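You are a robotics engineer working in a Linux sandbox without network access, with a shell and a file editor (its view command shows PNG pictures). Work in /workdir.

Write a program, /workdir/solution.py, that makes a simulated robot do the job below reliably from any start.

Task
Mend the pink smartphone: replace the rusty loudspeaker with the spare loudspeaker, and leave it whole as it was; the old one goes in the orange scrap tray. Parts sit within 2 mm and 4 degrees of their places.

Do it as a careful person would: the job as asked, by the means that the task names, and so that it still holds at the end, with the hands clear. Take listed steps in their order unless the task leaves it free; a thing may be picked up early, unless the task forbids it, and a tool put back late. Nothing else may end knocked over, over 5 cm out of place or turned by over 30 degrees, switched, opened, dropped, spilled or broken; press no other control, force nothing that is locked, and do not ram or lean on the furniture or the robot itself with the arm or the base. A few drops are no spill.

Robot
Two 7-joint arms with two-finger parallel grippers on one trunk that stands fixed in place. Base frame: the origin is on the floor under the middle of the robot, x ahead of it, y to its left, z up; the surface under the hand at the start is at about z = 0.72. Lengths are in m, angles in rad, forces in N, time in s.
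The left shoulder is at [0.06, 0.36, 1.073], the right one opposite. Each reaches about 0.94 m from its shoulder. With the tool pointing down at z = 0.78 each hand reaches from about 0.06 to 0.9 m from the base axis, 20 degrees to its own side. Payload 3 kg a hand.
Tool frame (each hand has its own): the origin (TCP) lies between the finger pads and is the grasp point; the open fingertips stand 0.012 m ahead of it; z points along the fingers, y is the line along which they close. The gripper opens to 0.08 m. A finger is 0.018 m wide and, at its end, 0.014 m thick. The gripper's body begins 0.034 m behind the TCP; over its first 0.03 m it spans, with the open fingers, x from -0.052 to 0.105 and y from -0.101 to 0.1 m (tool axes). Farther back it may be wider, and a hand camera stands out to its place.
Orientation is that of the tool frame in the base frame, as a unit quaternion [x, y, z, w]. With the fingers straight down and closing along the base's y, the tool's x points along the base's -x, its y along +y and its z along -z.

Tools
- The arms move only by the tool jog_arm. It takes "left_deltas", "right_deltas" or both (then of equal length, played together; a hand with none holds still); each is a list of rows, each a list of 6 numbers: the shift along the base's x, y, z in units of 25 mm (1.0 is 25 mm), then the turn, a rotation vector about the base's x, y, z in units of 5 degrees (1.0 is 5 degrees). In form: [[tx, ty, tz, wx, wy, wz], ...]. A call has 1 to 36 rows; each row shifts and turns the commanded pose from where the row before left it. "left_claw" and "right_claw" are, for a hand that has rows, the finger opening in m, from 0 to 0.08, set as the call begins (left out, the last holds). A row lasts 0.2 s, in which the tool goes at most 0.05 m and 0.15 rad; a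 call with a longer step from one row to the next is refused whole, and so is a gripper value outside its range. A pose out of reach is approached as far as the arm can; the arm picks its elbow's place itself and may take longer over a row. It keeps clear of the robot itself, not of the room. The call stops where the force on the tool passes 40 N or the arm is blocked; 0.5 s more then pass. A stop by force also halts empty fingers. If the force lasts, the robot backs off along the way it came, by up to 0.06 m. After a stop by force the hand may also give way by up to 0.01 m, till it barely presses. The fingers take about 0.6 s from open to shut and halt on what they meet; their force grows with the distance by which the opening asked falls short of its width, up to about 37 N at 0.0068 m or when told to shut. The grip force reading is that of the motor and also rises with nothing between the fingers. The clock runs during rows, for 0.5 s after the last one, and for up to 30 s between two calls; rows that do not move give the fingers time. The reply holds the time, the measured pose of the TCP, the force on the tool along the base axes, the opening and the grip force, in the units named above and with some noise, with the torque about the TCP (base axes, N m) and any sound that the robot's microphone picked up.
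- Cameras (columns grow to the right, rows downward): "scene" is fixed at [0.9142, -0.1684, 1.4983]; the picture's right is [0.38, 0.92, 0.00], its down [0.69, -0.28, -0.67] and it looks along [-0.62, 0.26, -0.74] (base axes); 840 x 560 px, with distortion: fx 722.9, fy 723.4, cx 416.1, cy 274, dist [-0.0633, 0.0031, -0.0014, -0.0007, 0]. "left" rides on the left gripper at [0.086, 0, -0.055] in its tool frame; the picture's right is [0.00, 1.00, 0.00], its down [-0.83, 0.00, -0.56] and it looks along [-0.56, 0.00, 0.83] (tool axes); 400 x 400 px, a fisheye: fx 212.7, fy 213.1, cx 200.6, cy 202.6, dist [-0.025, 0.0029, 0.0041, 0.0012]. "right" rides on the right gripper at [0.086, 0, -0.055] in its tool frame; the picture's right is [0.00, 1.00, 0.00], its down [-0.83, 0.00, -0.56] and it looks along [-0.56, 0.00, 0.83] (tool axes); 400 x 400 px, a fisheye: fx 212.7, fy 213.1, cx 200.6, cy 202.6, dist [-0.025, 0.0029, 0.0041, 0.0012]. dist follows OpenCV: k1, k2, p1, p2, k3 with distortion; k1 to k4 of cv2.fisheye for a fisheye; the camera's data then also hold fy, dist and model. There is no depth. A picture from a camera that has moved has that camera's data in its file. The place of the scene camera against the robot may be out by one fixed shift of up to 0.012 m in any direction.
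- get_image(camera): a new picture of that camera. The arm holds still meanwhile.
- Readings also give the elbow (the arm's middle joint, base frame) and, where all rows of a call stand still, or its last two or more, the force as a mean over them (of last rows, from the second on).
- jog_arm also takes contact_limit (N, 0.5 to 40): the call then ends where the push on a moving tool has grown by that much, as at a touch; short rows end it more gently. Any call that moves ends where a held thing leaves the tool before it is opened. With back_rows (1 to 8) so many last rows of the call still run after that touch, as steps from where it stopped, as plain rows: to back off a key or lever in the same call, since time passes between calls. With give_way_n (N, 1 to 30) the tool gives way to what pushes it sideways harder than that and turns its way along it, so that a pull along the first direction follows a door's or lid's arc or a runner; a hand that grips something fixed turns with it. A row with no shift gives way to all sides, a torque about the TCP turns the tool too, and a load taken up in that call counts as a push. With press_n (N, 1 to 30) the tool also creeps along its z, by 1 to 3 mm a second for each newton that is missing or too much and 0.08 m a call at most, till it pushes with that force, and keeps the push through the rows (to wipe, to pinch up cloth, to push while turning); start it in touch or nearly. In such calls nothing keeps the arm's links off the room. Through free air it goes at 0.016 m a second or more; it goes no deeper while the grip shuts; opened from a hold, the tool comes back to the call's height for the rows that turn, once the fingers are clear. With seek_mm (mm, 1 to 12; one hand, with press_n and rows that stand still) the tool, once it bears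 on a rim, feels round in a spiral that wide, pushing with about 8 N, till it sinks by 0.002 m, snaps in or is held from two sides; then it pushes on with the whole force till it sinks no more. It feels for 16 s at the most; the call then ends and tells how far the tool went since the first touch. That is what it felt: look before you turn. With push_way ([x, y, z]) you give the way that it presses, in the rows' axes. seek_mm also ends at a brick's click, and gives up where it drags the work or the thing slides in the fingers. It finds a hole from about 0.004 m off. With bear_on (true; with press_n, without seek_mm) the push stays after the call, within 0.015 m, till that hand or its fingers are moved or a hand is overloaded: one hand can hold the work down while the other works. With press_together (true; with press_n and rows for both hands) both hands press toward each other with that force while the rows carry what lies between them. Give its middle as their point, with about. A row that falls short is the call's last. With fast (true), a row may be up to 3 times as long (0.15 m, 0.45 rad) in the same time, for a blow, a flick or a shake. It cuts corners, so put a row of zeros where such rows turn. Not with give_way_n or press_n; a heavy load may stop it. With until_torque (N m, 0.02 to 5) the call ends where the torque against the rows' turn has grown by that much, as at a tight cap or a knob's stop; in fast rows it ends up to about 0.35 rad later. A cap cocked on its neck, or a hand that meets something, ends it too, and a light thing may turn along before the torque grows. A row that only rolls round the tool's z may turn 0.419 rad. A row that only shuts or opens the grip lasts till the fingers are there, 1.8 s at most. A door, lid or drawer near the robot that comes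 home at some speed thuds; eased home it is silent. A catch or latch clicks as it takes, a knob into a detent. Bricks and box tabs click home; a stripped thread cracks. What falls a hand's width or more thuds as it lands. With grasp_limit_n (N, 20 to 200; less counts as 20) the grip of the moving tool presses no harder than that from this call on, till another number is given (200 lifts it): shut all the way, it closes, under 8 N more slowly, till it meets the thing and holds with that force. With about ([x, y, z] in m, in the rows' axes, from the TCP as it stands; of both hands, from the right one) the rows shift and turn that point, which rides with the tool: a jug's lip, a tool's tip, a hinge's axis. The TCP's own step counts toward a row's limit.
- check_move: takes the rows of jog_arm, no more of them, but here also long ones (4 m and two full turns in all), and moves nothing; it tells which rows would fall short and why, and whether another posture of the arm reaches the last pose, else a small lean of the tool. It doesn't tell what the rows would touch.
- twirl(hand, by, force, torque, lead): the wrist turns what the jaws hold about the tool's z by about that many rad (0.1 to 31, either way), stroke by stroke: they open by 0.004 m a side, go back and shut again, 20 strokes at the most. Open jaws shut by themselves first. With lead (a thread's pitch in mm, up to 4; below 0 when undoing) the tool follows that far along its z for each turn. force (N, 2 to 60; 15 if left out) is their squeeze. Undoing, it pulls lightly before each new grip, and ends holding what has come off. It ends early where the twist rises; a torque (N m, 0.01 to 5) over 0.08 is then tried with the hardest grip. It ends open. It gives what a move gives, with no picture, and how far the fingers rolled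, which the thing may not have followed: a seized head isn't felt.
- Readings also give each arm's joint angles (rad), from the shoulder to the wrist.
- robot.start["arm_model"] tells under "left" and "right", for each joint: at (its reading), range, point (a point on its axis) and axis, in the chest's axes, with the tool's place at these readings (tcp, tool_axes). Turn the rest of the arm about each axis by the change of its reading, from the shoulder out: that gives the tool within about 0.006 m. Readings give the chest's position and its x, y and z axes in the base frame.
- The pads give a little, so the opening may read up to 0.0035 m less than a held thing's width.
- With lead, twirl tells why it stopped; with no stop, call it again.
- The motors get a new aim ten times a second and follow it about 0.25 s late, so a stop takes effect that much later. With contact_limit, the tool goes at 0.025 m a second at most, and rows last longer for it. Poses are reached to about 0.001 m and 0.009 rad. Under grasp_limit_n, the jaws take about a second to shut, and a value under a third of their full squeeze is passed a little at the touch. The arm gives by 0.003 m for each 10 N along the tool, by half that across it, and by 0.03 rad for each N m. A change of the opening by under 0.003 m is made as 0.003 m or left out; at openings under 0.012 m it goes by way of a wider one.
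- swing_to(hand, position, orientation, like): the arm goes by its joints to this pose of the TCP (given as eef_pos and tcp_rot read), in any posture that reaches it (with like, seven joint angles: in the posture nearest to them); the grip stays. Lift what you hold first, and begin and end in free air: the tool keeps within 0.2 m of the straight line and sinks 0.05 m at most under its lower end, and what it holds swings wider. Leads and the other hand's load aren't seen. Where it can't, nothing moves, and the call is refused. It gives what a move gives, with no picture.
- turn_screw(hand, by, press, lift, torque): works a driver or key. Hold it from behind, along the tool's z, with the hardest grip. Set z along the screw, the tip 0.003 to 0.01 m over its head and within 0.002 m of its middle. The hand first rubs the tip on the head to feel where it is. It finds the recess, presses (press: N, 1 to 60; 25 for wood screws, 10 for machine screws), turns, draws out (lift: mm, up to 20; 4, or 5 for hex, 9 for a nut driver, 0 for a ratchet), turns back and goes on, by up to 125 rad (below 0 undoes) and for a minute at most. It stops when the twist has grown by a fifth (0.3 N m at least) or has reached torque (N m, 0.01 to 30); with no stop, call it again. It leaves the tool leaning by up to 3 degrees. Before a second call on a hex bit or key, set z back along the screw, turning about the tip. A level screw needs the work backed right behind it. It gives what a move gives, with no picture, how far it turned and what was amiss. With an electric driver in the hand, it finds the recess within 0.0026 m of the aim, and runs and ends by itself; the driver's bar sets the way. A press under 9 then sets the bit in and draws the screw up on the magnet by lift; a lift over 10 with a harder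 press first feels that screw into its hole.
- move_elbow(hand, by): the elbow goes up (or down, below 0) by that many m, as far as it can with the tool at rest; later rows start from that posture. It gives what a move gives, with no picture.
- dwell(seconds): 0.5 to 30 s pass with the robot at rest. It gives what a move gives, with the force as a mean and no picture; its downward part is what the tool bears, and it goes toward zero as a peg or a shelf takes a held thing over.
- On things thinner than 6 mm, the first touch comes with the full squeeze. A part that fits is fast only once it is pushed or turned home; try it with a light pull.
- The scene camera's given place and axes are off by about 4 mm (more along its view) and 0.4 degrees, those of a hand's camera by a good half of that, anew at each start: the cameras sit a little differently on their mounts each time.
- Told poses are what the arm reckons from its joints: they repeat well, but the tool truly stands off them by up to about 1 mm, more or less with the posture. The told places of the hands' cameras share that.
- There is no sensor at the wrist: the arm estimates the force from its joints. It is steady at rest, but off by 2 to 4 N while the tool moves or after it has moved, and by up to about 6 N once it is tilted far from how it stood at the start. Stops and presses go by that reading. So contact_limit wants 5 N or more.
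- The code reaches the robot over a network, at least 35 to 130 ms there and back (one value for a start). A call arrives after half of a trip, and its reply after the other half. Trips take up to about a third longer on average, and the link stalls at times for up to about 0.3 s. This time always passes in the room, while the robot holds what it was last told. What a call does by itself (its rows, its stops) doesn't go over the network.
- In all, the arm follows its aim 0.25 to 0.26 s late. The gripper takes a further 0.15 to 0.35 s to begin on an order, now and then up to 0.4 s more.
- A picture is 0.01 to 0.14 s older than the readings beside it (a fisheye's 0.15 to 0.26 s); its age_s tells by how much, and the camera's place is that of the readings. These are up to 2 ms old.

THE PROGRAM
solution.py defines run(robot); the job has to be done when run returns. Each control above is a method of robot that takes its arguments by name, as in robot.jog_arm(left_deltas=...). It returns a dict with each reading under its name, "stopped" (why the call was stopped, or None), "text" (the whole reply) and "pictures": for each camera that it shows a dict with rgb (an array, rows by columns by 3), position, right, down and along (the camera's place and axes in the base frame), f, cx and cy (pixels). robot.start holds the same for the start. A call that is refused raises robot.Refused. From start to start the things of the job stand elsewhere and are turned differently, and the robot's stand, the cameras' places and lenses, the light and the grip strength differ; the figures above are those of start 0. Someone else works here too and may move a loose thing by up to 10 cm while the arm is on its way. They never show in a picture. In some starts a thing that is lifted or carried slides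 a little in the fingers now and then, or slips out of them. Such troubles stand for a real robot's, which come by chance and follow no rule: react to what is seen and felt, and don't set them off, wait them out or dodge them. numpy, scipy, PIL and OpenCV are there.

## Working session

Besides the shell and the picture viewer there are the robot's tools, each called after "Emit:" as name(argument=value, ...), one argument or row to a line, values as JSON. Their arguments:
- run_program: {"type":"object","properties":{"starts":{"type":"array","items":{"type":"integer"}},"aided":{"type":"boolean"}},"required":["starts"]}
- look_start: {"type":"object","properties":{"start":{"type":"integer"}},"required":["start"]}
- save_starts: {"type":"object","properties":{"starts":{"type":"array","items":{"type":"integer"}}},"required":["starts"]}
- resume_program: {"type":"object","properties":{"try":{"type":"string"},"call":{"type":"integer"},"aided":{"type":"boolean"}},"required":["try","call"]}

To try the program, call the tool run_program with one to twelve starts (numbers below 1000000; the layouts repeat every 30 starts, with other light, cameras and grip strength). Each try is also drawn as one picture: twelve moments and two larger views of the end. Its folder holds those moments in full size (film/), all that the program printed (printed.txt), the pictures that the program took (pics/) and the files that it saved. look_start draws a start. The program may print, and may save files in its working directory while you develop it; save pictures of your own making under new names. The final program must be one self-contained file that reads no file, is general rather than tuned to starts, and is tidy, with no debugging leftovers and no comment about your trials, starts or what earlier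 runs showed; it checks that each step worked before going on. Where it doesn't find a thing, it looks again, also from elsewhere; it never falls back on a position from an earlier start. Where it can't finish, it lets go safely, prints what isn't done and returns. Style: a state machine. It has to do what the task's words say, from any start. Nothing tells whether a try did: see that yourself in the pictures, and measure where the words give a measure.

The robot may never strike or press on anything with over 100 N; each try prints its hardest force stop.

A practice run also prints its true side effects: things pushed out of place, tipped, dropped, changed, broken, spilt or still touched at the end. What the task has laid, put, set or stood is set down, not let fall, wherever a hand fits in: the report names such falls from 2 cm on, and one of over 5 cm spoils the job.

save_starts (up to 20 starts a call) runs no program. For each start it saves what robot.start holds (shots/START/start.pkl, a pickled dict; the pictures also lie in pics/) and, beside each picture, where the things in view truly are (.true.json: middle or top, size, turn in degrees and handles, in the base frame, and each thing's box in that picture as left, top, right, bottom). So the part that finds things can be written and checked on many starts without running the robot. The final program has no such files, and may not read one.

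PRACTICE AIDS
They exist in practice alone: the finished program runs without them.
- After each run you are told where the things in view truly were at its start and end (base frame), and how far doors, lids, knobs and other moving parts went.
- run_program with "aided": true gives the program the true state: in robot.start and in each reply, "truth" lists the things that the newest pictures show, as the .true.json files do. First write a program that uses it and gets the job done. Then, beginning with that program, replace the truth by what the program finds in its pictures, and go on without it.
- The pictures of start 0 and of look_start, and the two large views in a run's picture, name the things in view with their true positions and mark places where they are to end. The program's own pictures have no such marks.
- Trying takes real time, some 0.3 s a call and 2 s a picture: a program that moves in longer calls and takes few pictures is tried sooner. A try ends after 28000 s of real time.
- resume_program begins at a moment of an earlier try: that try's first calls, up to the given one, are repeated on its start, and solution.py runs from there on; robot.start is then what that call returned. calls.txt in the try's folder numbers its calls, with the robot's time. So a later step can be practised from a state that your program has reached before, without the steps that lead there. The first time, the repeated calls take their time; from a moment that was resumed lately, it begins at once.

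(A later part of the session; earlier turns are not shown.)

Emit:
run_program(
  starts=[20,21,22,23,24,25,26,27,28,29],
)

```text
start 20: the program ran to its end; ended at 374 s after 273 calls; force stops 0; side effects: none; picture: runs/033_start20/film.png
truly, at the start (base frame, m): spare loudspeaker middle [0.369, -0.143, 0.731], turned -109.0 degrees; pink back cover middle [0.45, 0.02, 0.758], turned -90.0 degrees; orange scrap tray top [0.42, 0.2, 0.724], turned -90.0 degrees; battery charger plug middle [0.61, -0.358, 0.805], turned -180.0 degrees; charge key middle [0.566, -0.175, 0.742], slid to -0.0 (shut 0.0, open 0.002); battery charger middle [0.605, -0.13, 0.732], turned -90.0 degrees; hot plate power key middle [0.755, -0.183, 0.753], slid to -0.0 (shut 0.0, open 0.002); heat dial middle [0.748, -0.125, 0.75], turned to 0.0 degrees (shut 0.0, open 270.0); battery charger cord middle [0.622, -0.286, 0.732]; flat phone battery lead middle [0.701, -0.058, 0.723], turned to -0.1 degrees (shut -10.0, open 170.0); repair ticket middle [0.462, -0.245, 0.748], turned -90.0 degrees; phone hot plate middle [0.825, -0.1, 0.756], turned -90.0 degrees; flat phone battery middle [0.68, -0.006, 0.722], turned 90.0 degrees; orange scrap tray middle [0.42, 0.2, 0.732], turned -90.0 degrees; phone hot plate plug middle [0.84, -0.358, 0.805], turned -180.0 degrees; black circuit board middle [0.6, 0.235, 0.721], turned 82.0 degrees
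truly, at the end (base frame, m): pink back cover middle [0.45, 0.02, 0.758], turned -90.0 degrees; rusty loudspeaker middle [0.419, 0.201, 0.727], turned -90.0 degrees; orange scrap tray top [0.42, 0.2, 0.724], turned -90.0 degrees; battery charger plug middle [0.61, -0.358, 0.805], turned -180.0 degrees; teal phone middle [0.615, 0.51, 0.724], turned 86.0 degrees; red phone middle [0.615, 0.4, 0.724], turned 98.0 degrees; repair ticket middle [0.462, -0.245, 0.748], turned -90.0 degrees; battery charger cord middle [0.622, -0.286, 0.732]; orange scrap tray middle [0.42, 0.2, 0.732], turned -90.0 degrees; black circuit board middle [0.6, 0.235, 0.721], turned 82.0 degrees; charge key middle [0.566, -0.175, 0.742], slid to -0.0 (shut 0.0, open 0.002); steel screw dish middle [0.785, 0.445, 0.728], turned 90.0 degrees; white back cover middle [0.785, 0.585, 0.722], turned 94.0 degrees; loudspeaker rest middle [0.369, -0.143, 0.724], turned -109.0 degrees
truly, parts that move: charge key slides from 0 (shut) to 2 (open) mm: -0 at the start, -0 to -0 on the way, -0 at the end; hot plate power key slides from 0 (shut) to 2 (open) mm: -0 at the start, -0 to -0 on the way, -0 at the end; heat dial turns from 0 (shut) to 270 (open) degrees: 0 at the start, 0 to 0 on the way, 0 at the end; flat phone battery lead turns from -10 (shut) to 170 (open) degrees: -0.1 at the start, -0.1 to -0.1 on the way, -0.1 at the end; alcohol pump dish slides from 0 (shut) to 4 (open) mm: -0 at the start, -0 to -0 on the way, -0 at the end; new phone battery pull tab turns from -9 (shut) to 180 (open) degrees: -9 at the start, -9 to -9 on the way, -9 at the end; charger spring pin slides from 0 (shut) to 1 (open) mm: -0 at the start, -0 to -0 on the way, -0 at the end
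Done: the spare is in, the cover is on and the rusty loudspeaker lies in the tray.

start 21: the program ran to its end; ended at 406 s after 272 calls; force stops 1, the hardest at 40 N; side effects: none; picture: runs/033_start21/film.png
truly, at the start (base frame, m): spare loudspeaker middle [0.329, -0.281, 0.731], turned -88.0 degrees; pink back cover middle [0.4, -0.08, 0.758], turned -90.0 degrees; orange scrap tray top [0.37, 0.1, 0.724], turned -90.0 degrees; gold glass back middle [0.555, 0.0, 0.728], turned -180.0 degrees; gold phone middle [0.555, 0.0, 0.723], turned -180.0 degrees; black circuit board middle [0.55, 0.135, 0.721], turned 82.0 degrees; battery charger plug middle [0.56, -0.458, 0.805], turned -180.0 degrees; orange scrap tray middle [0.37, 0.1, 0.732], turned -90.0 degrees; alcohol pump dish middle [0.7, -0.015, 0.805], slid to -0.0 (shut 0.0, open 0.004); phone holder middle [0.4, -0.08, 0.74], turned -90.0 degrees; alcohol dispenser middle [0.7, -0.015, 0.759], turned -90.0 degrees; flat phone battery middle [0.63, -0.107, 0.722], turned 90.0 degrees; battery charger cord middle [0.572, -0.386, 0.732]; wipes box middle [0.748, 0.145, 0.761], turned 133.0 degrees; red phone middle [0.565, 0.3, 0.724], turned 98.0 degrees; repair ticket middle [0.412, -0.345, 0.748], turned -90.0 degrees
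truly, at the end (base frame, m): pink back cover middle [0.4, -0.08, 0.758], turned -90.0 degrees; rusty loudspeaker middle [0.37, 0.102, 0.727], turned -90.0 degrees; orange scrap tray top [0.37, 0.1, 0.724], turned -90.0 degrees; battery charger plug middle [0.56, -0.458, 0.805], turned -180.0 degrees; microfibre cloth middle [0.546, 0.573, 0.723], its own corners [[0.615, 0.506, 0.723], [0.611, 0.636, 0.725], [0.481, 0.637, 0.723], [0.485, 0.508, 0.723]], 100% lying open; repair ticket middle [0.412, -0.345, 0.748], turned -90.0 degrees; teal phone middle [0.565, 0.41, 0.724], turned 86.0 degrees; battery charger cord middle [0.572, -0.386, 0.732]; charge key middle [0.516, -0.275, 0.742], slid to -0.0 (shut 0.0, open 0.002); red phone middle [0.565, 0.3, 0.724], turned 98.0 degrees; loudspeaker rest middle [0.329, -0.281, 0.724], turned -88.0 degrees; new phone battery pull tab middle [0.683, 0.59, 0.722], turned to -9.0 degrees (shut -9.0, open 180.0); new phone battery middle [0.682, 0.63, 0.722], turned -180.0 degrees; battery charger middle [0.555, -0.23, 0.732], turned -90.0 degrees; white back cover middle [0.735, 0.485, 0.722], turned 94.0 degrees; phone hot plate plug middle [0.79, -0.458, 0.805], turned -180.0 degrees
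truly, parts that move: alcohol pump dish slides from 0 (shut) to 4 (open) mm: -0 at the start, -0 to -0 on the way, -0 at the end; new phone battery pull tab turns from -9 (shut) to 180 (open) degrees: -9 at the start, -9 to -9 on the way, -9 at the end; charge key slides from 0 (shut) to 2 (open) mm: -0 at the start, -0 to -0 on the way, -0 at the end; flat phone battery lead turns from -10 (shut) to 170 (open) degrees: -0.1 at the start, -0.1 to -0.1 on the way, -0.1 at the end; heat dial turns from 0 (shut) to 270 (open) degrees: 0 at the start, 0 to 0 on the way, 0 at the end; charger spring pin slides from 0 (shut) to 1 (open) mm: -0 at the start, -0 to -0 on the way, -0 at the end; hot plate power key slides from 0 (shut) to 2 (open) mm: -0 at the start, -0 to -0 on the way, -0 at the end
Done: the spare is in, the cover is on and the rusty loudspeaker lies in the tray.

start 22: the program ran to its end; ended at 1436 s after 808 calls; force stops 0; side effects: none; picture: runs/033_start22/film.png
truly, at the start (base frame, m): spare loudspeaker middle [0.294, -0.225, 0.731], turned -68.0 degrees; pink back cover middle [0.4, -0.08, 0.758], turned -90.0 degrees; orange scrap tray top [0.37, 0.1, 0.724], turned -90.0 degrees; alcohol pump dish middle [0.7, -0.015, 0.805], slid to -0.0 (shut 0.0, open 0.004); black circuit board middle [0.55, 0.135, 0.721], turned 82.0 degrees; charge key middle [0.516, -0.275, 0.742], slid to -0.0 (shut 0.0, open 0.002); wipes box middle [0.748, 0.145, 0.761], turned 133.0 degrees; repair ticket middle [0.412, -0.345, 0.748], turned -90.0 degrees; gold glass back middle [0.555, 0.0, 0.728], turned -180.0 degrees; gold phone middle [0.555, 0.0, 0.723], turned -180.0 degrees; alcohol dispenser middle [0.7, -0.015, 0.759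], turned -90.0 degrees; battery charger plug middle [0.56, -0.458, 0.805], turned -180.0 degrees; battery charger middle [0.555, -0.23, 0.732], turned -90.0 degrees; black port tester middle [0.748, 0.145, 0.736], turned 136.0 degrees; stickers box middle [0.777, 0.108, 0.754], turned 135.0 degrees; screen cleaner spray trigger middle [0.841, -0.025, 0.9], turned to -0.0 degrees (shut 0.0, open 20.0)
truly, at the end (base frame, m): spare loudspeaker middle [0.294, -0.225, 0.731], turned -68.0 degrees; pink back cover middle [0.4, 0.24, 0.724], turned -89.0 degrees; rusty loudspeaker middle [0.37, 0.101, 0.727], turned -90.0 degrees; orange scrap tray top [0.37, 0.1, 0.724], turned -90.0 degrees; battery charger plug middle [0.56, -0.458, 0.805], turned -180.0 degrees; microfibre cloth middle [0.546, 0.573, 0.723], its own corners [[0.614, 0.506, 0.723], [0.61, 0.636, 0.725], [0.481, 0.637, 0.723], [0.485, 0.508, 0.723]], 100% lying open; repair ticket middle [0.412, -0.345, 0.748], turned -90.0 degrees; teal phone middle [0.565, 0.41, 0.724], turned 86.0 degrees; battery charger cord middle [0.572, -0.386, 0.732]; red phone middle [0.565, 0.3, 0.724], turned 98.0 degrees; battery charger middle [0.555, -0.23, 0.732], turned -90.0 degrees; white back cover middle [0.735, 0.485, 0.722], turned 94.0 degrees; phone hot plate plug middle [0.79, -0.458, 0.805], turned -180.0 degrees; hot plate power key middle [0.705, -0.283, 0.753], slid to -0.0 (shut 0.0, open 0.002); loudspeaker rest middle [0.294, -0.225, 0.724], turned -68.0 degrees; steel screw dish middle [0.735, 0.345, 0.728], turned 90.0 degrees
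truly, parts that move: alcohol pump dish slides from 0 (shut) to 4 (open) mm: -0 at the start, -0 to -0 on the way, -0 at the end; charge key slides from 0 (shut) to 2 (open) mm: -0 at the start, -0 to -0 on the way, -0 at the end; screen cleaner spray trigger turns from 0 (shut) to 20 (open) degrees: -0 at the start, -0 to -0 on the way, -0 at the end; new phone battery pull tab turns from -9 (shut) to 180 (open) degrees: -9 at the start, -9 to -9 on the way, -9 at the end; heat dial turns from 0 (shut) to 270 (open) degrees: 0 at the start, 0 to 0 on the way, 0 at the end; flat phone battery lead turns from -10 (shut) to 170 (open) degrees: -0.1 at the start, -0.1 to -0.1 on the way, -0.1 at the end; hot plate power key slides from 0 (shut) to 2 (open) mm: -0 at the start, -0 to -0 on the way, -0 at the end
or the spare loudspeaker: the right hand did not get to its place
looking for the spare loudspeaker: the right hand did not get to its place
pick up the spare: the right hand cannot get round the place to look at it
looking for the spare loudspeaker: the right hand did not get to its place
looking for the spare loudspeaker: the right hand did not get to its place
press the spare: the right hand cannot get round the place to look at it
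looking for the spare loudspeaker: the right arm was stopped on its way
looking for the spare loudspeaker: the right hand did not get to its place
look at the spare: the right hand cannot get round the place to look at it
looking for the spare loudspeaker: the right hand did not get to its place
looking for the spare loudspeaker: the right hand did not get to its place
pick up the spare: the right hand cannot get round the place to look at it
looking for the spare loudspeaker: the right hand did not get to its place
looking for the spare loudspeaker: the right hand did not get to its place
press the spare: the right hand cannot get round the place to look at it
looking for the spare loudspeaker: the right hand did not get to its place
looking for the spare loudspeaker: the right hand did not get to its place
look at the spare: the right hand cannot get round the place to look at it
looking for the spare loudspeaker: the right hand did not get to its place
looking for the spare loudspeaker: the right hand did not get to its place
pick up the spare: the right hand cannot get round the place to look at it
looking for the spare loudspeaker: the right arm was stopped on its way
looking for the spare loudspeaker: the right hand did not get to its place
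press the spare: the right hand cannot get round the place to look at it
looking for the spare loudspeaker: the right hand did not get to its place
looking for the spare loudspeaker: the right hand did not get to its place
look at the spare: the right hand cannot get round the place to look at it
looking for the spare loudspeaker: the right hand did not get to its place
looking for the spare loudspeaker: the right hand did not get to its place
pick up the spare: the right hand cannot get round the place to look at it
looking for the spare loudspeaker: the right hand did not get to its place
looking for the spare loudspeaker: the right hand did not get to its place
press the spare: the right hand cannot get round the place to look at it
Not done: fit the spare, close the mended phone

start 23: the program ran to its end; ended at 369 s after 270 calls; force stops 0; side effects: none; picture: runs/033_start23/film.png
truly, at the start (base frame, m): spare loudspeaker middle [0.31, -0.061, 0.731], turned -78.0 degrees; pink back cover middle [0.4, 0.02, 0.758], turned -90.0 degrees; orange scrap tray top [0.37, 0.2, 0.724], turned -90.0 degrees; battery charger plug middle [0.56, -0.358, 0.805], turned -180.0 degrees; charge key middle [0.516, -0.175, 0.742], slid to -0.0 (shut 0.0, open 0.002); battery charger cord middle [0.572, -0.286, 0.732]; battery charger middle [0.555, -0.13, 0.732], turned -90.0 degrees; heat dial middle [0.698, -0.125, 0.75], turned to 0.0 degrees (shut 0.0, open 270.0); repair ticket middle [0.412, -0.245, 0.748], turned -90.0 degrees; phone hot plate plug middle [0.79, -0.358, 0.805], turned -180.0 degrees; flat phone battery lead middle [0.651, -0.058, 0.723], turned to -0.1 degrees (shut -10.0, open 170.0); phone hot plate middle [0.775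, -0.1, 0.756], turned -90.0 degrees; red phone middle [0.565, 0.4, 0.724], turned 98.0 degrees; wipes box middle [0.748, 0.245, 0.761], turned 133.0 degrees; phone hot plate cord middle [0.792, -0.29, 0.732]; black circuit board middle [0.55, 0.235, 0.721], turned 82.0 degrees
truly, at the end (base frame, m): pink back cover middle [0.4, 0.02, 0.758], turned -90.0 degrees; rusty loudspeaker middle [0.37, 0.2, 0.727], turned -90.0 degrees; orange scrap tray top [0.37, 0.2, 0.724], turned -90.0 degrees; battery charger plug middle [0.56, -0.358, 0.805], turned -180.0 degrees; teal phone middle [0.565, 0.51, 0.724], turned 86.0 degrees; red phone middle [0.565, 0.4, 0.724], turned 98.0 degrees; microfibre cloth middle [0.546, 0.673, 0.723], its own corners [[0.615, 0.606, 0.723], [0.611, 0.736, 0.725], [0.481, 0.737, 0.723], [0.485, 0.608, 0.723]], 100% lying open; battery charger cord middle [0.572, -0.286, 0.732]; repair ticket middle [0.412, -0.245, 0.748], turned -90.0 degrees; black circuit board middle [0.55, 0.235, 0.721], turned 82.0 degrees; steel screw dish middle [0.735, 0.445, 0.728], turned 90.0 degrees; white back cover middle [0.735, 0.585, 0.722], turned 94.0 degrees; orange scrap tray middle [0.37, 0.2, 0.732], turned -90.0 degrees; charge key middle [0.516, -0.175, 0.742], slid to -0.0 (shut 0.0, open 0.002); phone hot plate plug middle [0.79, -0.358, 0.805], turned -180.0 degrees; wipes box middle [0.748, 0.245, 0.761], turned 133.0 degrees
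truly, parts that move: charge key slides from 0 (shut) to 2 (open) mm: -0 at the start, -0 to -0 on the way, -0 at the end; heat dial turns from 0 (shut) to 270 (open) degrees: 0 at the start, 0 to 0 on the way, 0 at the end; flat phone battery lead turns from -10 (shut) to 170 (open) degrees: -0.1 at the start, -0.1 to -0.1 on the way, -0.1 at the end; alcohol pump dish slides from 0 (shut) to 4 (open) mm: -0 at the start, -0 to -0 on the way, -0 at the end; new phone battery pull tab turns from -9 (shut) to 180 (open) degrees: -9 at the start, -9 to -9 on the way, -9 at the end; charger spring pin slides from 0 (shut) to 1 (open) mm: -0 at the start, -0 to -0 on the way, -0 at the end
scrap the rusty one: the rusty loudspeaker slipped out of the fingers
check the tray: the rusty loudspeaker is not in the tray
Done: the spare is in, the cover is on and the rusty loudspeaker lies in the tray.

start 24: the program ran to its end; ended at 647 s after 371 calls; force stops 0; side effects: none; picture: runs/033_start24/film.png
truly, at the start (base frame, m): spare loudspeaker middle [0.287, -0.265, 0.731], turned -85.0 degrees; pink back cover middle [0.4, -0.08, 0.758], turned -90.0 degrees; orange scrap tray top [0.37, 0.1, 0.724], turned -90.0 degrees; alcohol pump dish middle [0.7, -0.015, 0.805], slid to -0.0 (shut 0.0, open 0.004); screen cleaner spray trigger middle [0.841, -0.025, 0.9], turned to -0.0 degrees (shut 0.0, open 20.0); alcohol dispenser middle [0.7, -0.015, 0.759], turned -90.0 degrees; repair ticket middle [0.412, -0.345, 0.748], turned -90.0 degrees; screen cleaner spray middle [0.81, -0.025, 0.832], turned -180.0 degrees; battery charger plug middle [0.56, -0.458, 0.805], turned -180.0 degrees; gold glass back middle [0.555, 0.0, 0.728],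 turned -180.0 degrees; wipes box middle [0.748, 0.145, 0.761], turned 133.0 degrees; gold phone middle [0.555, 0.0, 0.723], turned -180.0 degrees; stickers box middle [0.777, 0.108, 0.754], turned 135.0 degrees; charge key middle [0.516, -0.275, 0.742], slid to -0.0 (shut 0.0, open 0.002); black circuit board middle [0.55, 0.135, 0.721], turned 82.0 degrees; black port tester middle [0.748, 0.145, 0.736], turned 136.0 degrees
truly, at the end (base frame, m): pink back cover middle [0.4, -0.08, 0.758], turned -90.0 degrees; rusty loudspeaker middle [0.37, 0.102, 0.727], turned -90.0 degrees; orange scrap tray top [0.37, 0.1, 0.724], turned -90.0 degrees; battery charger plug middle [0.56, -0.458, 0.805], turned -180.0 degrees; repair ticket middle [0.412, -0.345, 0.748], turned -90.0 degrees; teal phone middle [0.565, 0.41, 0.724], turned 86.0 degrees; battery charger cord middle [0.572, -0.386, 0.732]; charge key middle [0.516, -0.275, 0.742], slid to -0.0 (shut 0.0, open 0.002); red phone middle [0.565, 0.3, 0.724], turned 98.0 degrees; battery charger middle [0.555, -0.23, 0.732], turned -90.0 degrees; loudspeaker rest middle [0.287, -0.265, 0.724], turned -85.0 degrees; phone hot plate plug middle [0.79, -0.458, 0.805], turned -180.0 degrees; hot plate power key middle [0.705, -0.283, 0.753], slid to -0.0 (shut 0.0, open 0.002); steel screw dish middle [0.735, 0.345, 0.728], turned 90.0 degrees; heat dial middle [0.698, -0.225, 0.75], turned to 0.0 degrees (shut 0.0, open 270.0); phone hot plate cord middle [0.792, -0.389, 0.732]
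truly, parts that move: alcohol pump dish slides from 0 (shut) to 4 (open) mm: -0 at the start, -0 to -0 on the way, -0 at the end; screen cleaner spray trigger turns from 0 (shut) to 20 (open) degrees: -0 at the start, -0 to -0 on the way, -0 at the end; charge key slides from 0 (shut) to 2 (open) mm: -0 at the start, -0 to -0 on the way, -0 at the end; new phone battery pull tab turns from -9 (shut) to 180 (open) degrees: -9 at the start, -9 to -9 on the way, -9 at the end; hot plate power key slides from 0 (shut) to 2 (open) mm: -0 at the start, -0 to -0 on the way, -0 at the end; heat dial turns from 0 (shut) to 270 (open) degrees: 0 at the start, 0 to 0 on the way, 0 at the end; flat phone battery lead turns from -10 (shut) to 170 (open) degrees: -0.1 at the start, -0.1 to -0.1 on the way, -0.1 at the end; charger spring pin slides from 0 (shut) to 1 (open) mm: -0 at the start, -0 to -0 on the way, -0 at the end
looking for the spare loudspeaker: the right hand did not get to its place
looking for the spare loudspeaker: the right hand did not get to its place
look at the spare: the spare loudspeaker is nowhere to be seen
looking for the spare loudspeaker: the right hand did not get to its place
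looking for the spare loudspeaker: the right hand did not get to its place
pick up the spare: the spare loudspeaker is nowhere to be seen
looking for the spare loudspeaker: the right hand did not get to its place
looking for the spare loudspeaker: the right hand did not get to its place
press the spare: the spare loudspeaker is nowhere to be seen
looking for the spare loudspeaker: the right hand did not get to its place
looking for the spare loudspeaker: the right hand did not get to its place
look at the spare: the spare loudspeaker is nowhere to be seen
looking for the spare loudspeaker: the right hand did not get to its place
looking for the spare loudspeaker: the right hand did not get to its place
pick up the spare: the spare loudspeaker is nowhere to be seen
looking for the spare loudspeaker: the right hand did not get to its place
press the spare: the spare loudspeaker does not lie on its seat
Done: the spare is in, the cover is on and the rusty loudspeaker lies in the tray.

start 25: the program ran to its end; ended at 343 s after 252 calls; force stops 0; side effects: none; picture: runs/033_start25/film.png
truly, at the start (base frame, m): spare loudspeaker middle [0.39, -0.112, 0.731], turned -104.0 degrees; pink back cover middle [0.4, 0.02, 0.758], turned -90.0 degrees; orange scrap tray top [0.37, 0.2, 0.724], turned -90.0 degrees; charge key middle [0.516, -0.175, 0.742], slid to -0.0 (shut 0.0, open 0.002); battery charger middle [0.555, -0.13, 0.732], turned -90.0 degrees; battery charger plug middle [0.56, -0.358, 0.805], turned -180.0 degrees; alcohol pump dish middle [0.7, 0.085, 0.805], slid to -0.0 (shut 0.0, open 0.004); black circuit board middle [0.55, 0.235, 0.721], turned 82.0 degrees; heat dial middle [0.698, -0.125, 0.75], turned to 0.0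 degrees (shut 0.0, open 270.0); battery charger cord middle [0.572, -0.286, 0.732]; wipes box middle [0.748, 0.245, 0.761], turned 133.0 degrees; gold glass back middle [0.555, 0.1, 0.728], turned -180.0 degrees; gold phone middle [0.555, 0.1, 0.723], turned -180.0 degrees; repair ticket middle [0.412, -0.245, 0.748], turned -90.0 degrees; alcohol dispenser middle [0.7, 0.085, 0.759], turned -90.0 degrees; black port tester middle [0.748, 0.245, 0.736], turned 136.0 degrees
truly, at the end (base frame, m): pink back cover middle [0.4, 0.02, 0.758], turned -90.0 degrees; rusty loudspeaker middle [0.371, 0.202, 0.727], turned -89.0 degrees; orange scrap tray top [0.37, 0.2, 0.724], turned -90.0 degrees; battery charger plug middle [0.56, -0.358, 0.805], turned -180.0 degrees; red phone middle [0.565, 0.4, 0.724], turned 98.0 degrees; battery charger cord middle [0.572, -0.286, 0.732]; repair ticket middle [0.412, -0.245, 0.748], turned -90.0 degrees; steel screw dish middle [0.735, 0.445, 0.728], turned 90.0 degrees; black circuit board middle [0.55, 0.235, 0.721], turned 82.0 degrees; orange scrap tray middle [0.37, 0.2, 0.732], turned -90.0 degrees; charge key middle [0.516, -0.175, 0.742], slid to -0.0 (shut 0.0, open 0.002); wipes box middle [0.748, 0.245, 0.761], turned 133.0 degrees
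truly, parts that move: charge key slides from 0 (shut) to 2 (open) mm: -0 at the start, -0 to -0 on the way, -0 at the end; alcohol pump dish slides from 0 (shut) to 4 (open) mm: -0 at the start, -0 to -0 on the way, -0 at the end; heat dial turns from 0 (shut) to 270 (open) degrees: 0 at the start, 0 to 0 on the way, 0 at the end; hot plate power key slides from 0 (shut) to 2 (open) mm: -0 at the start, -0 to -0 on the way, -0 at the end; flat phone battery lead turns from -10 (shut) to 170 (open) degrees: -0.1 at the start, -0.1 to -0.1 on the way, -0.1 at the end; new phone battery pull tab turns from -9 (shut) to 180 (open) degrees: -9 at the start, -9 to -9 on the way, -9 at the end; charger spring pin slides from 0 (shut) to 1 (open) mm: -0 at the start, -0 to -0 on the way, -0 at the end
Done: the spare is in, the cover is on and the rusty loudspeaker lies in the tray.

start 26: the program ran to its end; ended at 358 s after 246 calls; force stops 0; side effects: none; picture: runs/033_start26/film.png
truly, at the start (base frame, m): spare loudspeaker middle [0.329, -0.281, 0.731], turned -110.0 degrees; pink back cover middle [0.4, -0.08, 0.758], turned -90.0 degrees; orange scrap tray top [0.37, 0.1, 0.724], turned -90.0 degrees; battery charger plug middle [0.56, -0.458, 0.805], turned -180.0 degrees; repair ticket middle [0.412, -0.345, 0.748], turned -90.0 degrees; charge key middle [0.516, -0.275, 0.742], slid to -0.0 (shut 0.0, open 0.002); battery charger middle [0.555, -0.23, 0.732], turned -90.0 degrees; battery charger cord middle [0.572, -0.386, 0.732]; loudspeaker rest middle [0.329, -0.281, 0.724], turned -110.0 degrees; alcohol pump dish middle [0.7, -0.015, 0.805], slid to -0.0 (shut 0.0, open 0.004); black circuit board middle [0.55, 0.135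, 0.721], turned 82.0 degrees; gold glass back middle [0.555, 0.0, 0.728], turned -180.0 degrees; gold phone middle [0.555, 0.0, 0.723], turned -180.0 degrees; phone holder middle [0.4, -0.08, 0.74], turned -90.0 degrees; heat dial middle [0.698, -0.225, 0.75], turned to 0.0 degrees (shut 0.0, open 270.0); orange scrap tray middle [0.37, 0.1, 0.732], turned -90.0 degrees
truly, at the end (base frame, m): pink back cover middle [0.4, -0.08, 0.758], turned -90.0 degrees; rusty loudspeaker middle [0.37, 0.101, 0.727], turned -90.0 degrees; orange scrap tray top [0.37, 0.1, 0.724], turned -90.0 degrees; battery charger plug middle [0.56, -0.458, 0.805], turned -180.0 degrees; microfibre cloth middle [0.546, 0.573, 0.723], its own corners [[0.614, 0.506, 0.723], [0.61, 0.636, 0.725], [0.481, 0.637, 0.723], [0.485, 0.508, 0.723]], 100% lying open; repair ticket middle [0.412, -0.345, 0.748], turned -90.0 degrees; teal phone middle [0.565, 0.41, 0.724], turned 86.0 degrees; battery charger cord middle [0.572, -0.386, 0.732]; charge key middle [0.516, -0.275, 0.742], slid to -0.0 (shut 0.0, open 0.002); red phone middle [0.565, 0.3, 0.724], turned 98.0 degrees; loudspeaker rest middle [0.329, -0.281, 0.724], turned -110.0 degrees; battery charger middle [0.555, -0.23, 0.732], turned -90.0 degrees; white back cover middle [0.735, 0.485, 0.722], turned 94.0 degrees; phone hot plate plug middle [0.79, -0.458, 0.805], turned -180.0 degrees; hot plate power key middle [0.705, -0.283, 0.753], slid to -0.0 (shut 0.0, open 0.002); steel screw dish middle [0.735, 0.345, 0.728], turned 90.0 degrees
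truly, parts that move: charge key slides from 0 (shut) to 2 (open) mm: -0 at the start, -0 to -0 on the way, -0 at the end; alcohol pump dish slides from 0 (shut) to 4 (open) mm: -0 at the start, -0 to -0 on the way, -0 at the end; heat dial turns from 0 (shut) to 270 (open) degrees: 0 at the start, 0 to 0 on the way, 0 at the end; flat phone battery lead turns from -10 (shut) to 170 (open) degrees: -0.1 at the start, -0.1 to -0.1 on the way, -0.1 at the end; new phone battery pull tab turns from -9 (shut) to 180 (open) degrees: -9 at the start, -9 to -9 on the way, -9 at the end; charger spring pin slides from 0 (shut) to 1 (open) mm: -0 at the start, -0 to -0 on the way, -0 at the end; hot plate power key slides from 0 (shut) to 2 (open) mm: -0 at the start, -0 to -0 on the way, -0 at the end
Done: the spare is in, the cover is on and the rusty loudspeaker lies in the tray.

start 27: the program ran to its end; ended at 375 s after 276 calls; force stops 0; side effects: none; picture: runs/033_start27/film.png
truly, at the start (base frame, m): spare loudspeaker middle [0.539, -0.131, 0.731], turned -109.0 degrees; pink back cover middle [0.55, 0.02, 0.758], turned -90.0 degrees; orange scrap tray top [0.52, 0.2, 0.724], turned -90.0 degrees; repair ticket middle [0.562, -0.245, 0.748], turned -90.0 degrees; battery charger plug middle [0.71, -0.358, 0.805], turned -180.0 degrees; charge key middle [0.666, -0.175, 0.742], slid to -0.0 (shut 0.0, open 0.002); orange scrap tray middle [0.52, 0.2, 0.732], turned -90.0 degrees; loudspeaker rest middle [0.539, -0.131, 0.724], turned -109.0 degrees; black circuit board middle [0.7, 0.235, 0.721], turned 82.0 degrees; battery charger middle [0.705, -0.13, 0.732], turned -90.0 degrees; gold glass back middle [0.705, 0.1,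 0.728], turned -180.0 degrees; gold phone middle [0.705, 0.1, 0.723], turned -180.0 degrees; battery charger cord middle [0.722, -0.286, 0.732]; phone holder middle [0.55, 0.02, 0.74], turned -90.0 degrees; alcohol pump dish middle [0.85, 0.085, 0.805], slid to -0.0 (shut 0.0, open 0.004); red phone middle [0.715, 0.4, 0.724], turned 98.0 degrees
truly, at the end (base frame, m): pink back cover middle [0.55, 0.02, 0.758], turned -90.0 degrees; rusty loudspeaker middle [0.52, 0.2, 0.727], turned -90.0 degrees; orange scrap tray top [0.52, 0.2, 0.724], turned -90.0 degrees; teal phone middle [0.715, 0.51, 0.724], turned 86.0 degrees; repair ticket middle [0.562, -0.245, 0.748], turned -90.0 degrees; red phone middle [0.715, 0.4, 0.724], turned 98.0 degrees; microfibre cloth middle [0.696, 0.673, 0.723], its own corners [[0.764, 0.606, 0.723], [0.76, 0.736, 0.725], [0.631, 0.738, 0.723], [0.635, 0.608, 0.723]], 100% lying open; orange scrap tray middle [0.52, 0.2, 0.732], turned -90.0 degrees; battery charger cord middle [0.722, -0.286, 0.732]
truly, parts that move: charge key slides from 0 (shut) to 2 (open) mm: -0 at the start, -0 to -0 on the way, -0 at the end; alcohol pump dish slides from 0 (shut) to 4 (open) mm: -0 at the start, -0 to -0 on the way, -0 at the end; hot plate power key slides from 0 (shut) to 2 (open) mm: -0 at the start, -0 to -0 on the way, -0 at the end; heat dial turns from 0 (shut) to 270 (open) degrees: 0 at the start, 0 to 0 on the way, 0 at the end; flat phone battery lead turns from -10 (shut) to 170 (open) degrees: -0.1 at the start, -0.1 to -0.1 on the way, -0.1 at the end; charger spring pin slides from 0 (shut) to 1 (open) mm: -0 at the start, -0 to -0 on the way, -0 at the end
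Done: the spare is in, the cover is on and the rusty loudspeaker lies in the tray.

start 28: the program ran to its end; ended at 423 s after 306 calls; force stops 0; side effects: none; picture: runs/033_start28/film.png
truly, at the start (base frame, m): spare loudspeaker middle [0.525, -0.113, 0.731], turned -106.0 degrees; pink back cover middle [0.4, -0.08, 0.758], turned -90.0 degrees; orange scrap tray top [0.37, 0.1, 0.724], turned -90.0 degrees; battery charger plug middle [0.56, -0.458, 0.805], turned -180.0 degrees; battery charger cord middle [0.572, -0.386, 0.732]; charge key middle [0.516, -0.275, 0.742], slid to -0.0 (shut 0.0, open 0.002); battery charger middle [0.555, -0.23, 0.732], turned -90.0 degrees; repair ticket middle [0.412, -0.345, 0.748], turned -90.0 degrees; heat dial middle [0.698, -0.225, 0.75], turned to 0.0 degrees (shut 0.0, open 270.0); phone hot plate plug middle [0.79, -0.458, 0.805], turned -180.0 degrees; wipes box middle [0.748, 0.145, 0.761], turned 133.0 degrees; alcohol pump dish middle [0.7, -0.015, 0.805], slid to -0.0 (shut 0.0, open 0.004); screen cleaner spray trigger middle [0.841, -0.025, 0.9], turned to -0.0 degrees (shut 0.0, open 20.0); phone hot plate middle [0.775, -0.2, 0.756], turned -90.0 degrees; stickers box middle [0.777, 0.107, 0.754], turned 135.0 degrees; black port tester middle [0.748, 0.145, 0.736], turned 136.0 degrees
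truly, at the end (base frame, m): pink back cover middle [0.4, -0.08, 0.758], turned -90.0 degrees; rusty loudspeaker middle [0.37, 0.1, 0.727], turned -90.0 degrees; orange scrap tray top [0.37, 0.1, 0.724], turned -90.0 degrees; battery charger plug middle [0.56, -0.458, 0.805], turned -180.0 degrees; microfibre cloth middle [0.546, 0.573, 0.723], its own corners [[0.615, 0.506, 0.723], [0.611, 0.636, 0.725], [0.481, 0.637, 0.723], [0.485, 0.508, 0.723]], 100% lying open; repair ticket middle [0.412, -0.345, 0.748], turned -90.0 degrees; teal phone middle [0.565, 0.41, 0.724], turned 86.0 degrees; battery charger cord middle [0.572, -0.386, 0.732]; charge key middle [0.516, -0.275, 0.742], slid to -0.0 (shut 0.0, open 0.002); red phone middle [0.565, 0.3, 0.724], turned 98.0 degrees; new phone battery pull tab middle [0.683, 0.59, 0.722], turned to -9.0 degrees (shut -9.0, open 180.0); new phone battery middle [0.682, 0.63, 0.722], turned -180.0 degrees; battery charger middle [0.555, -0.23, 0.732], turned -90.0 degrees; white back cover middle [0.735, 0.485, 0.722], turned 94.0 degrees; phone hot plate plug middle [0.79, -0.458, 0.805], turned -180.0 degrees; hot plate power key middle [0.705, -0.283, 0.753], slid to -0.0 (shut 0.0, open 0.002)
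truly, parts that move: charge key slides from 0 (shut) to 2 (open) mm: -0 at the start, -0 to -0 on the way, -0 at the end; heat dial turns from 0 (shut) to 270 (open) degrees: 0 at the start, 0 to 0 on the way, 0 at the end; alcohol pump dish slides from 0 (shut) to 4 (open) mm: -0 at the start, -0 to -0 on the way, -0 at the end; screen cleaner spray trigger turns from 0 (shut) to 20 (open) degrees: -0 at the start, -0 to -0 on the way, -0 at the end; flat phone battery lead turns from -10 (shut) to 170 (open) degrees: -0.1 at the start, -0.1 to -0.1 on the way, -0.1 at the end; new phone battery pull tab turns from -9 (shut) to 180 (open) degrees: -9 at the start, -9 to -9 on the way, -9 at the end; hot plate power key slides from 0 (shut) to 2 (open) mm: -0 at the start, -0 to -0 on the way, -0 at the end; charger spring pin slides from 0 (shut) to 1 (open) mm: -0 at the start, -0 to -0 on the way, -0 at the end
bring the cover: the back cover slipped out of the fingers
press the cover: the back cover does not lie on its seat
Done: the spare is in, the cover is on and the rusty loudspeaker lies in the tray.

start 29: the program ran to its end; ended at 350 s after 245 calls; force stops 0; side effects: none; picture: runs/033_start29/film.png
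truly, at the start (base frame, m): spare loudspeaker middle [0.299, -0.198, 0.731], turned -128.0 degrees; pink back cover middle [0.4, -0.03, 0.758], turned -90.0 degrees; orange scrap tray top [0.37, 0.15, 0.724], turned -90.0 degrees; battery charger plug middle [0.56, -0.408, 0.805], turned -180.0 degrees; repair ticket middle [0.412, -0.295, 0.748], turned -90.0 degrees; charge key middle [0.516, -0.225, 0.742], slid to -0.0 (shut 0.0, open 0.002); battery charger cord middle [0.572, -0.336, 0.732]; battery charger middle [0.555, -0.18, 0.732], turned -90.0 degrees; black circuit board middle [0.55, 0.185, 0.721], turned 82.0 degrees; alcohol pump dish middle [0.7, 0.035, 0.805], slid to -0.0 (shut 0.0, open 0.004); loudspeaker rest middle [0.299, -0.198, 0.724], turned -128.0 degrees; hot plate power key middle [0.705, -0.233, 0.753], slid to -0.0 (shut 0.0, open 0.002); gold glass back middle [0.555, 0.05, 0.728], turned -180.0 degrees; orange scrap tray middle [0.37, 0.15, 0.732], turned -90.0 degrees; gold phone middle [0.555, 0.05, 0.723], turned -180.0 degrees; heat dial middle [0.698, -0.175, 0.75], turned to 0.0 degrees (shut 0.0, open 270.0)
truly, at the end (base frame, m): pink back cover middle [0.4, -0.03, 0.758], turned -90.0 degrees; rusty loudspeaker middle [0.369, 0.15, 0.727], turned -90.0 degrees; orange scrap tray top [0.37, 0.15, 0.724], turned -90.0 degrees; battery charger plug middle [0.56, -0.408, 0.805], turned -180.0 degrees; teal phone middle [0.565, 0.46, 0.724], turned 86.0 degrees; microfibre cloth middle [0.546, 0.623, 0.723], its own corners [[0.615, 0.556, 0.723], [0.611, 0.686, 0.725], [0.481, 0.687, 0.723], [0.485, 0.558, 0.723]], 100% lying open; repair ticket middle [0.412, -0.295, 0.748], turned -90.0 degrees; red phone middle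 [0.565, 0.35, 0.724], turned 98.0 degrees; battery charger cord middle [0.572, -0.336, 0.732]; charge key middle [0.516, -0.225, 0.742], slid to -0.0 (shut 0.0, open 0.002); white back cover middle [0.735, 0.535, 0.722], turned 94.0 degrees; new phone battery middle [0.682, 0.68, 0.722], turned -180.0 degrees; phone hot plate plug middle [0.79, -0.408, 0.805], turned -180.0 degrees; steel screw dish middle [0.735, 0.395, 0.728], turned 90.0 degrees; battery charger middle [0.555, -0.18, 0.732], turned -90.0 degrees; loudspeaker rest middle [0.299, -0.198, 0.724], turned -128.0 degrees
truly, parts that move: charge key slides from 0 (shut) to 2 (open) mm: -0 at the start, -0 to -0 on the way, -0 at the end; alcohol pump dish slides from 0 (shut) to 4 (open) mm: -0 at the start, -0 to -0 on the way, -0 at the end; hot plate power key slides from 0 (shut) to 2 (open) mm: -0 at the start, -0 to -0 on the way, -0 at the end; heat dial turns from 0 (shut) to 270 (open) degrees: 0 at the start, 0 to 0 on the way, 0 at the end; new phone battery pull tab turns from -9 (shut) to 180 (open) degrees: -9 at the start, -9 to -9 on the way, -9 at the end; flat phone battery lead turns from -10 (shut) to 170 (open) degrees: -0.1 at the start, -0.1 to -0.1 on the way, -0.1 at the end; charger spring pin slides from 0 (shut) to 1 (open) mm: -0 at the start, -0 to -0 on the way, -0 at the end
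Done: the spare is in, the cover is on and the rusty loudspeaker lies in the tray.
```

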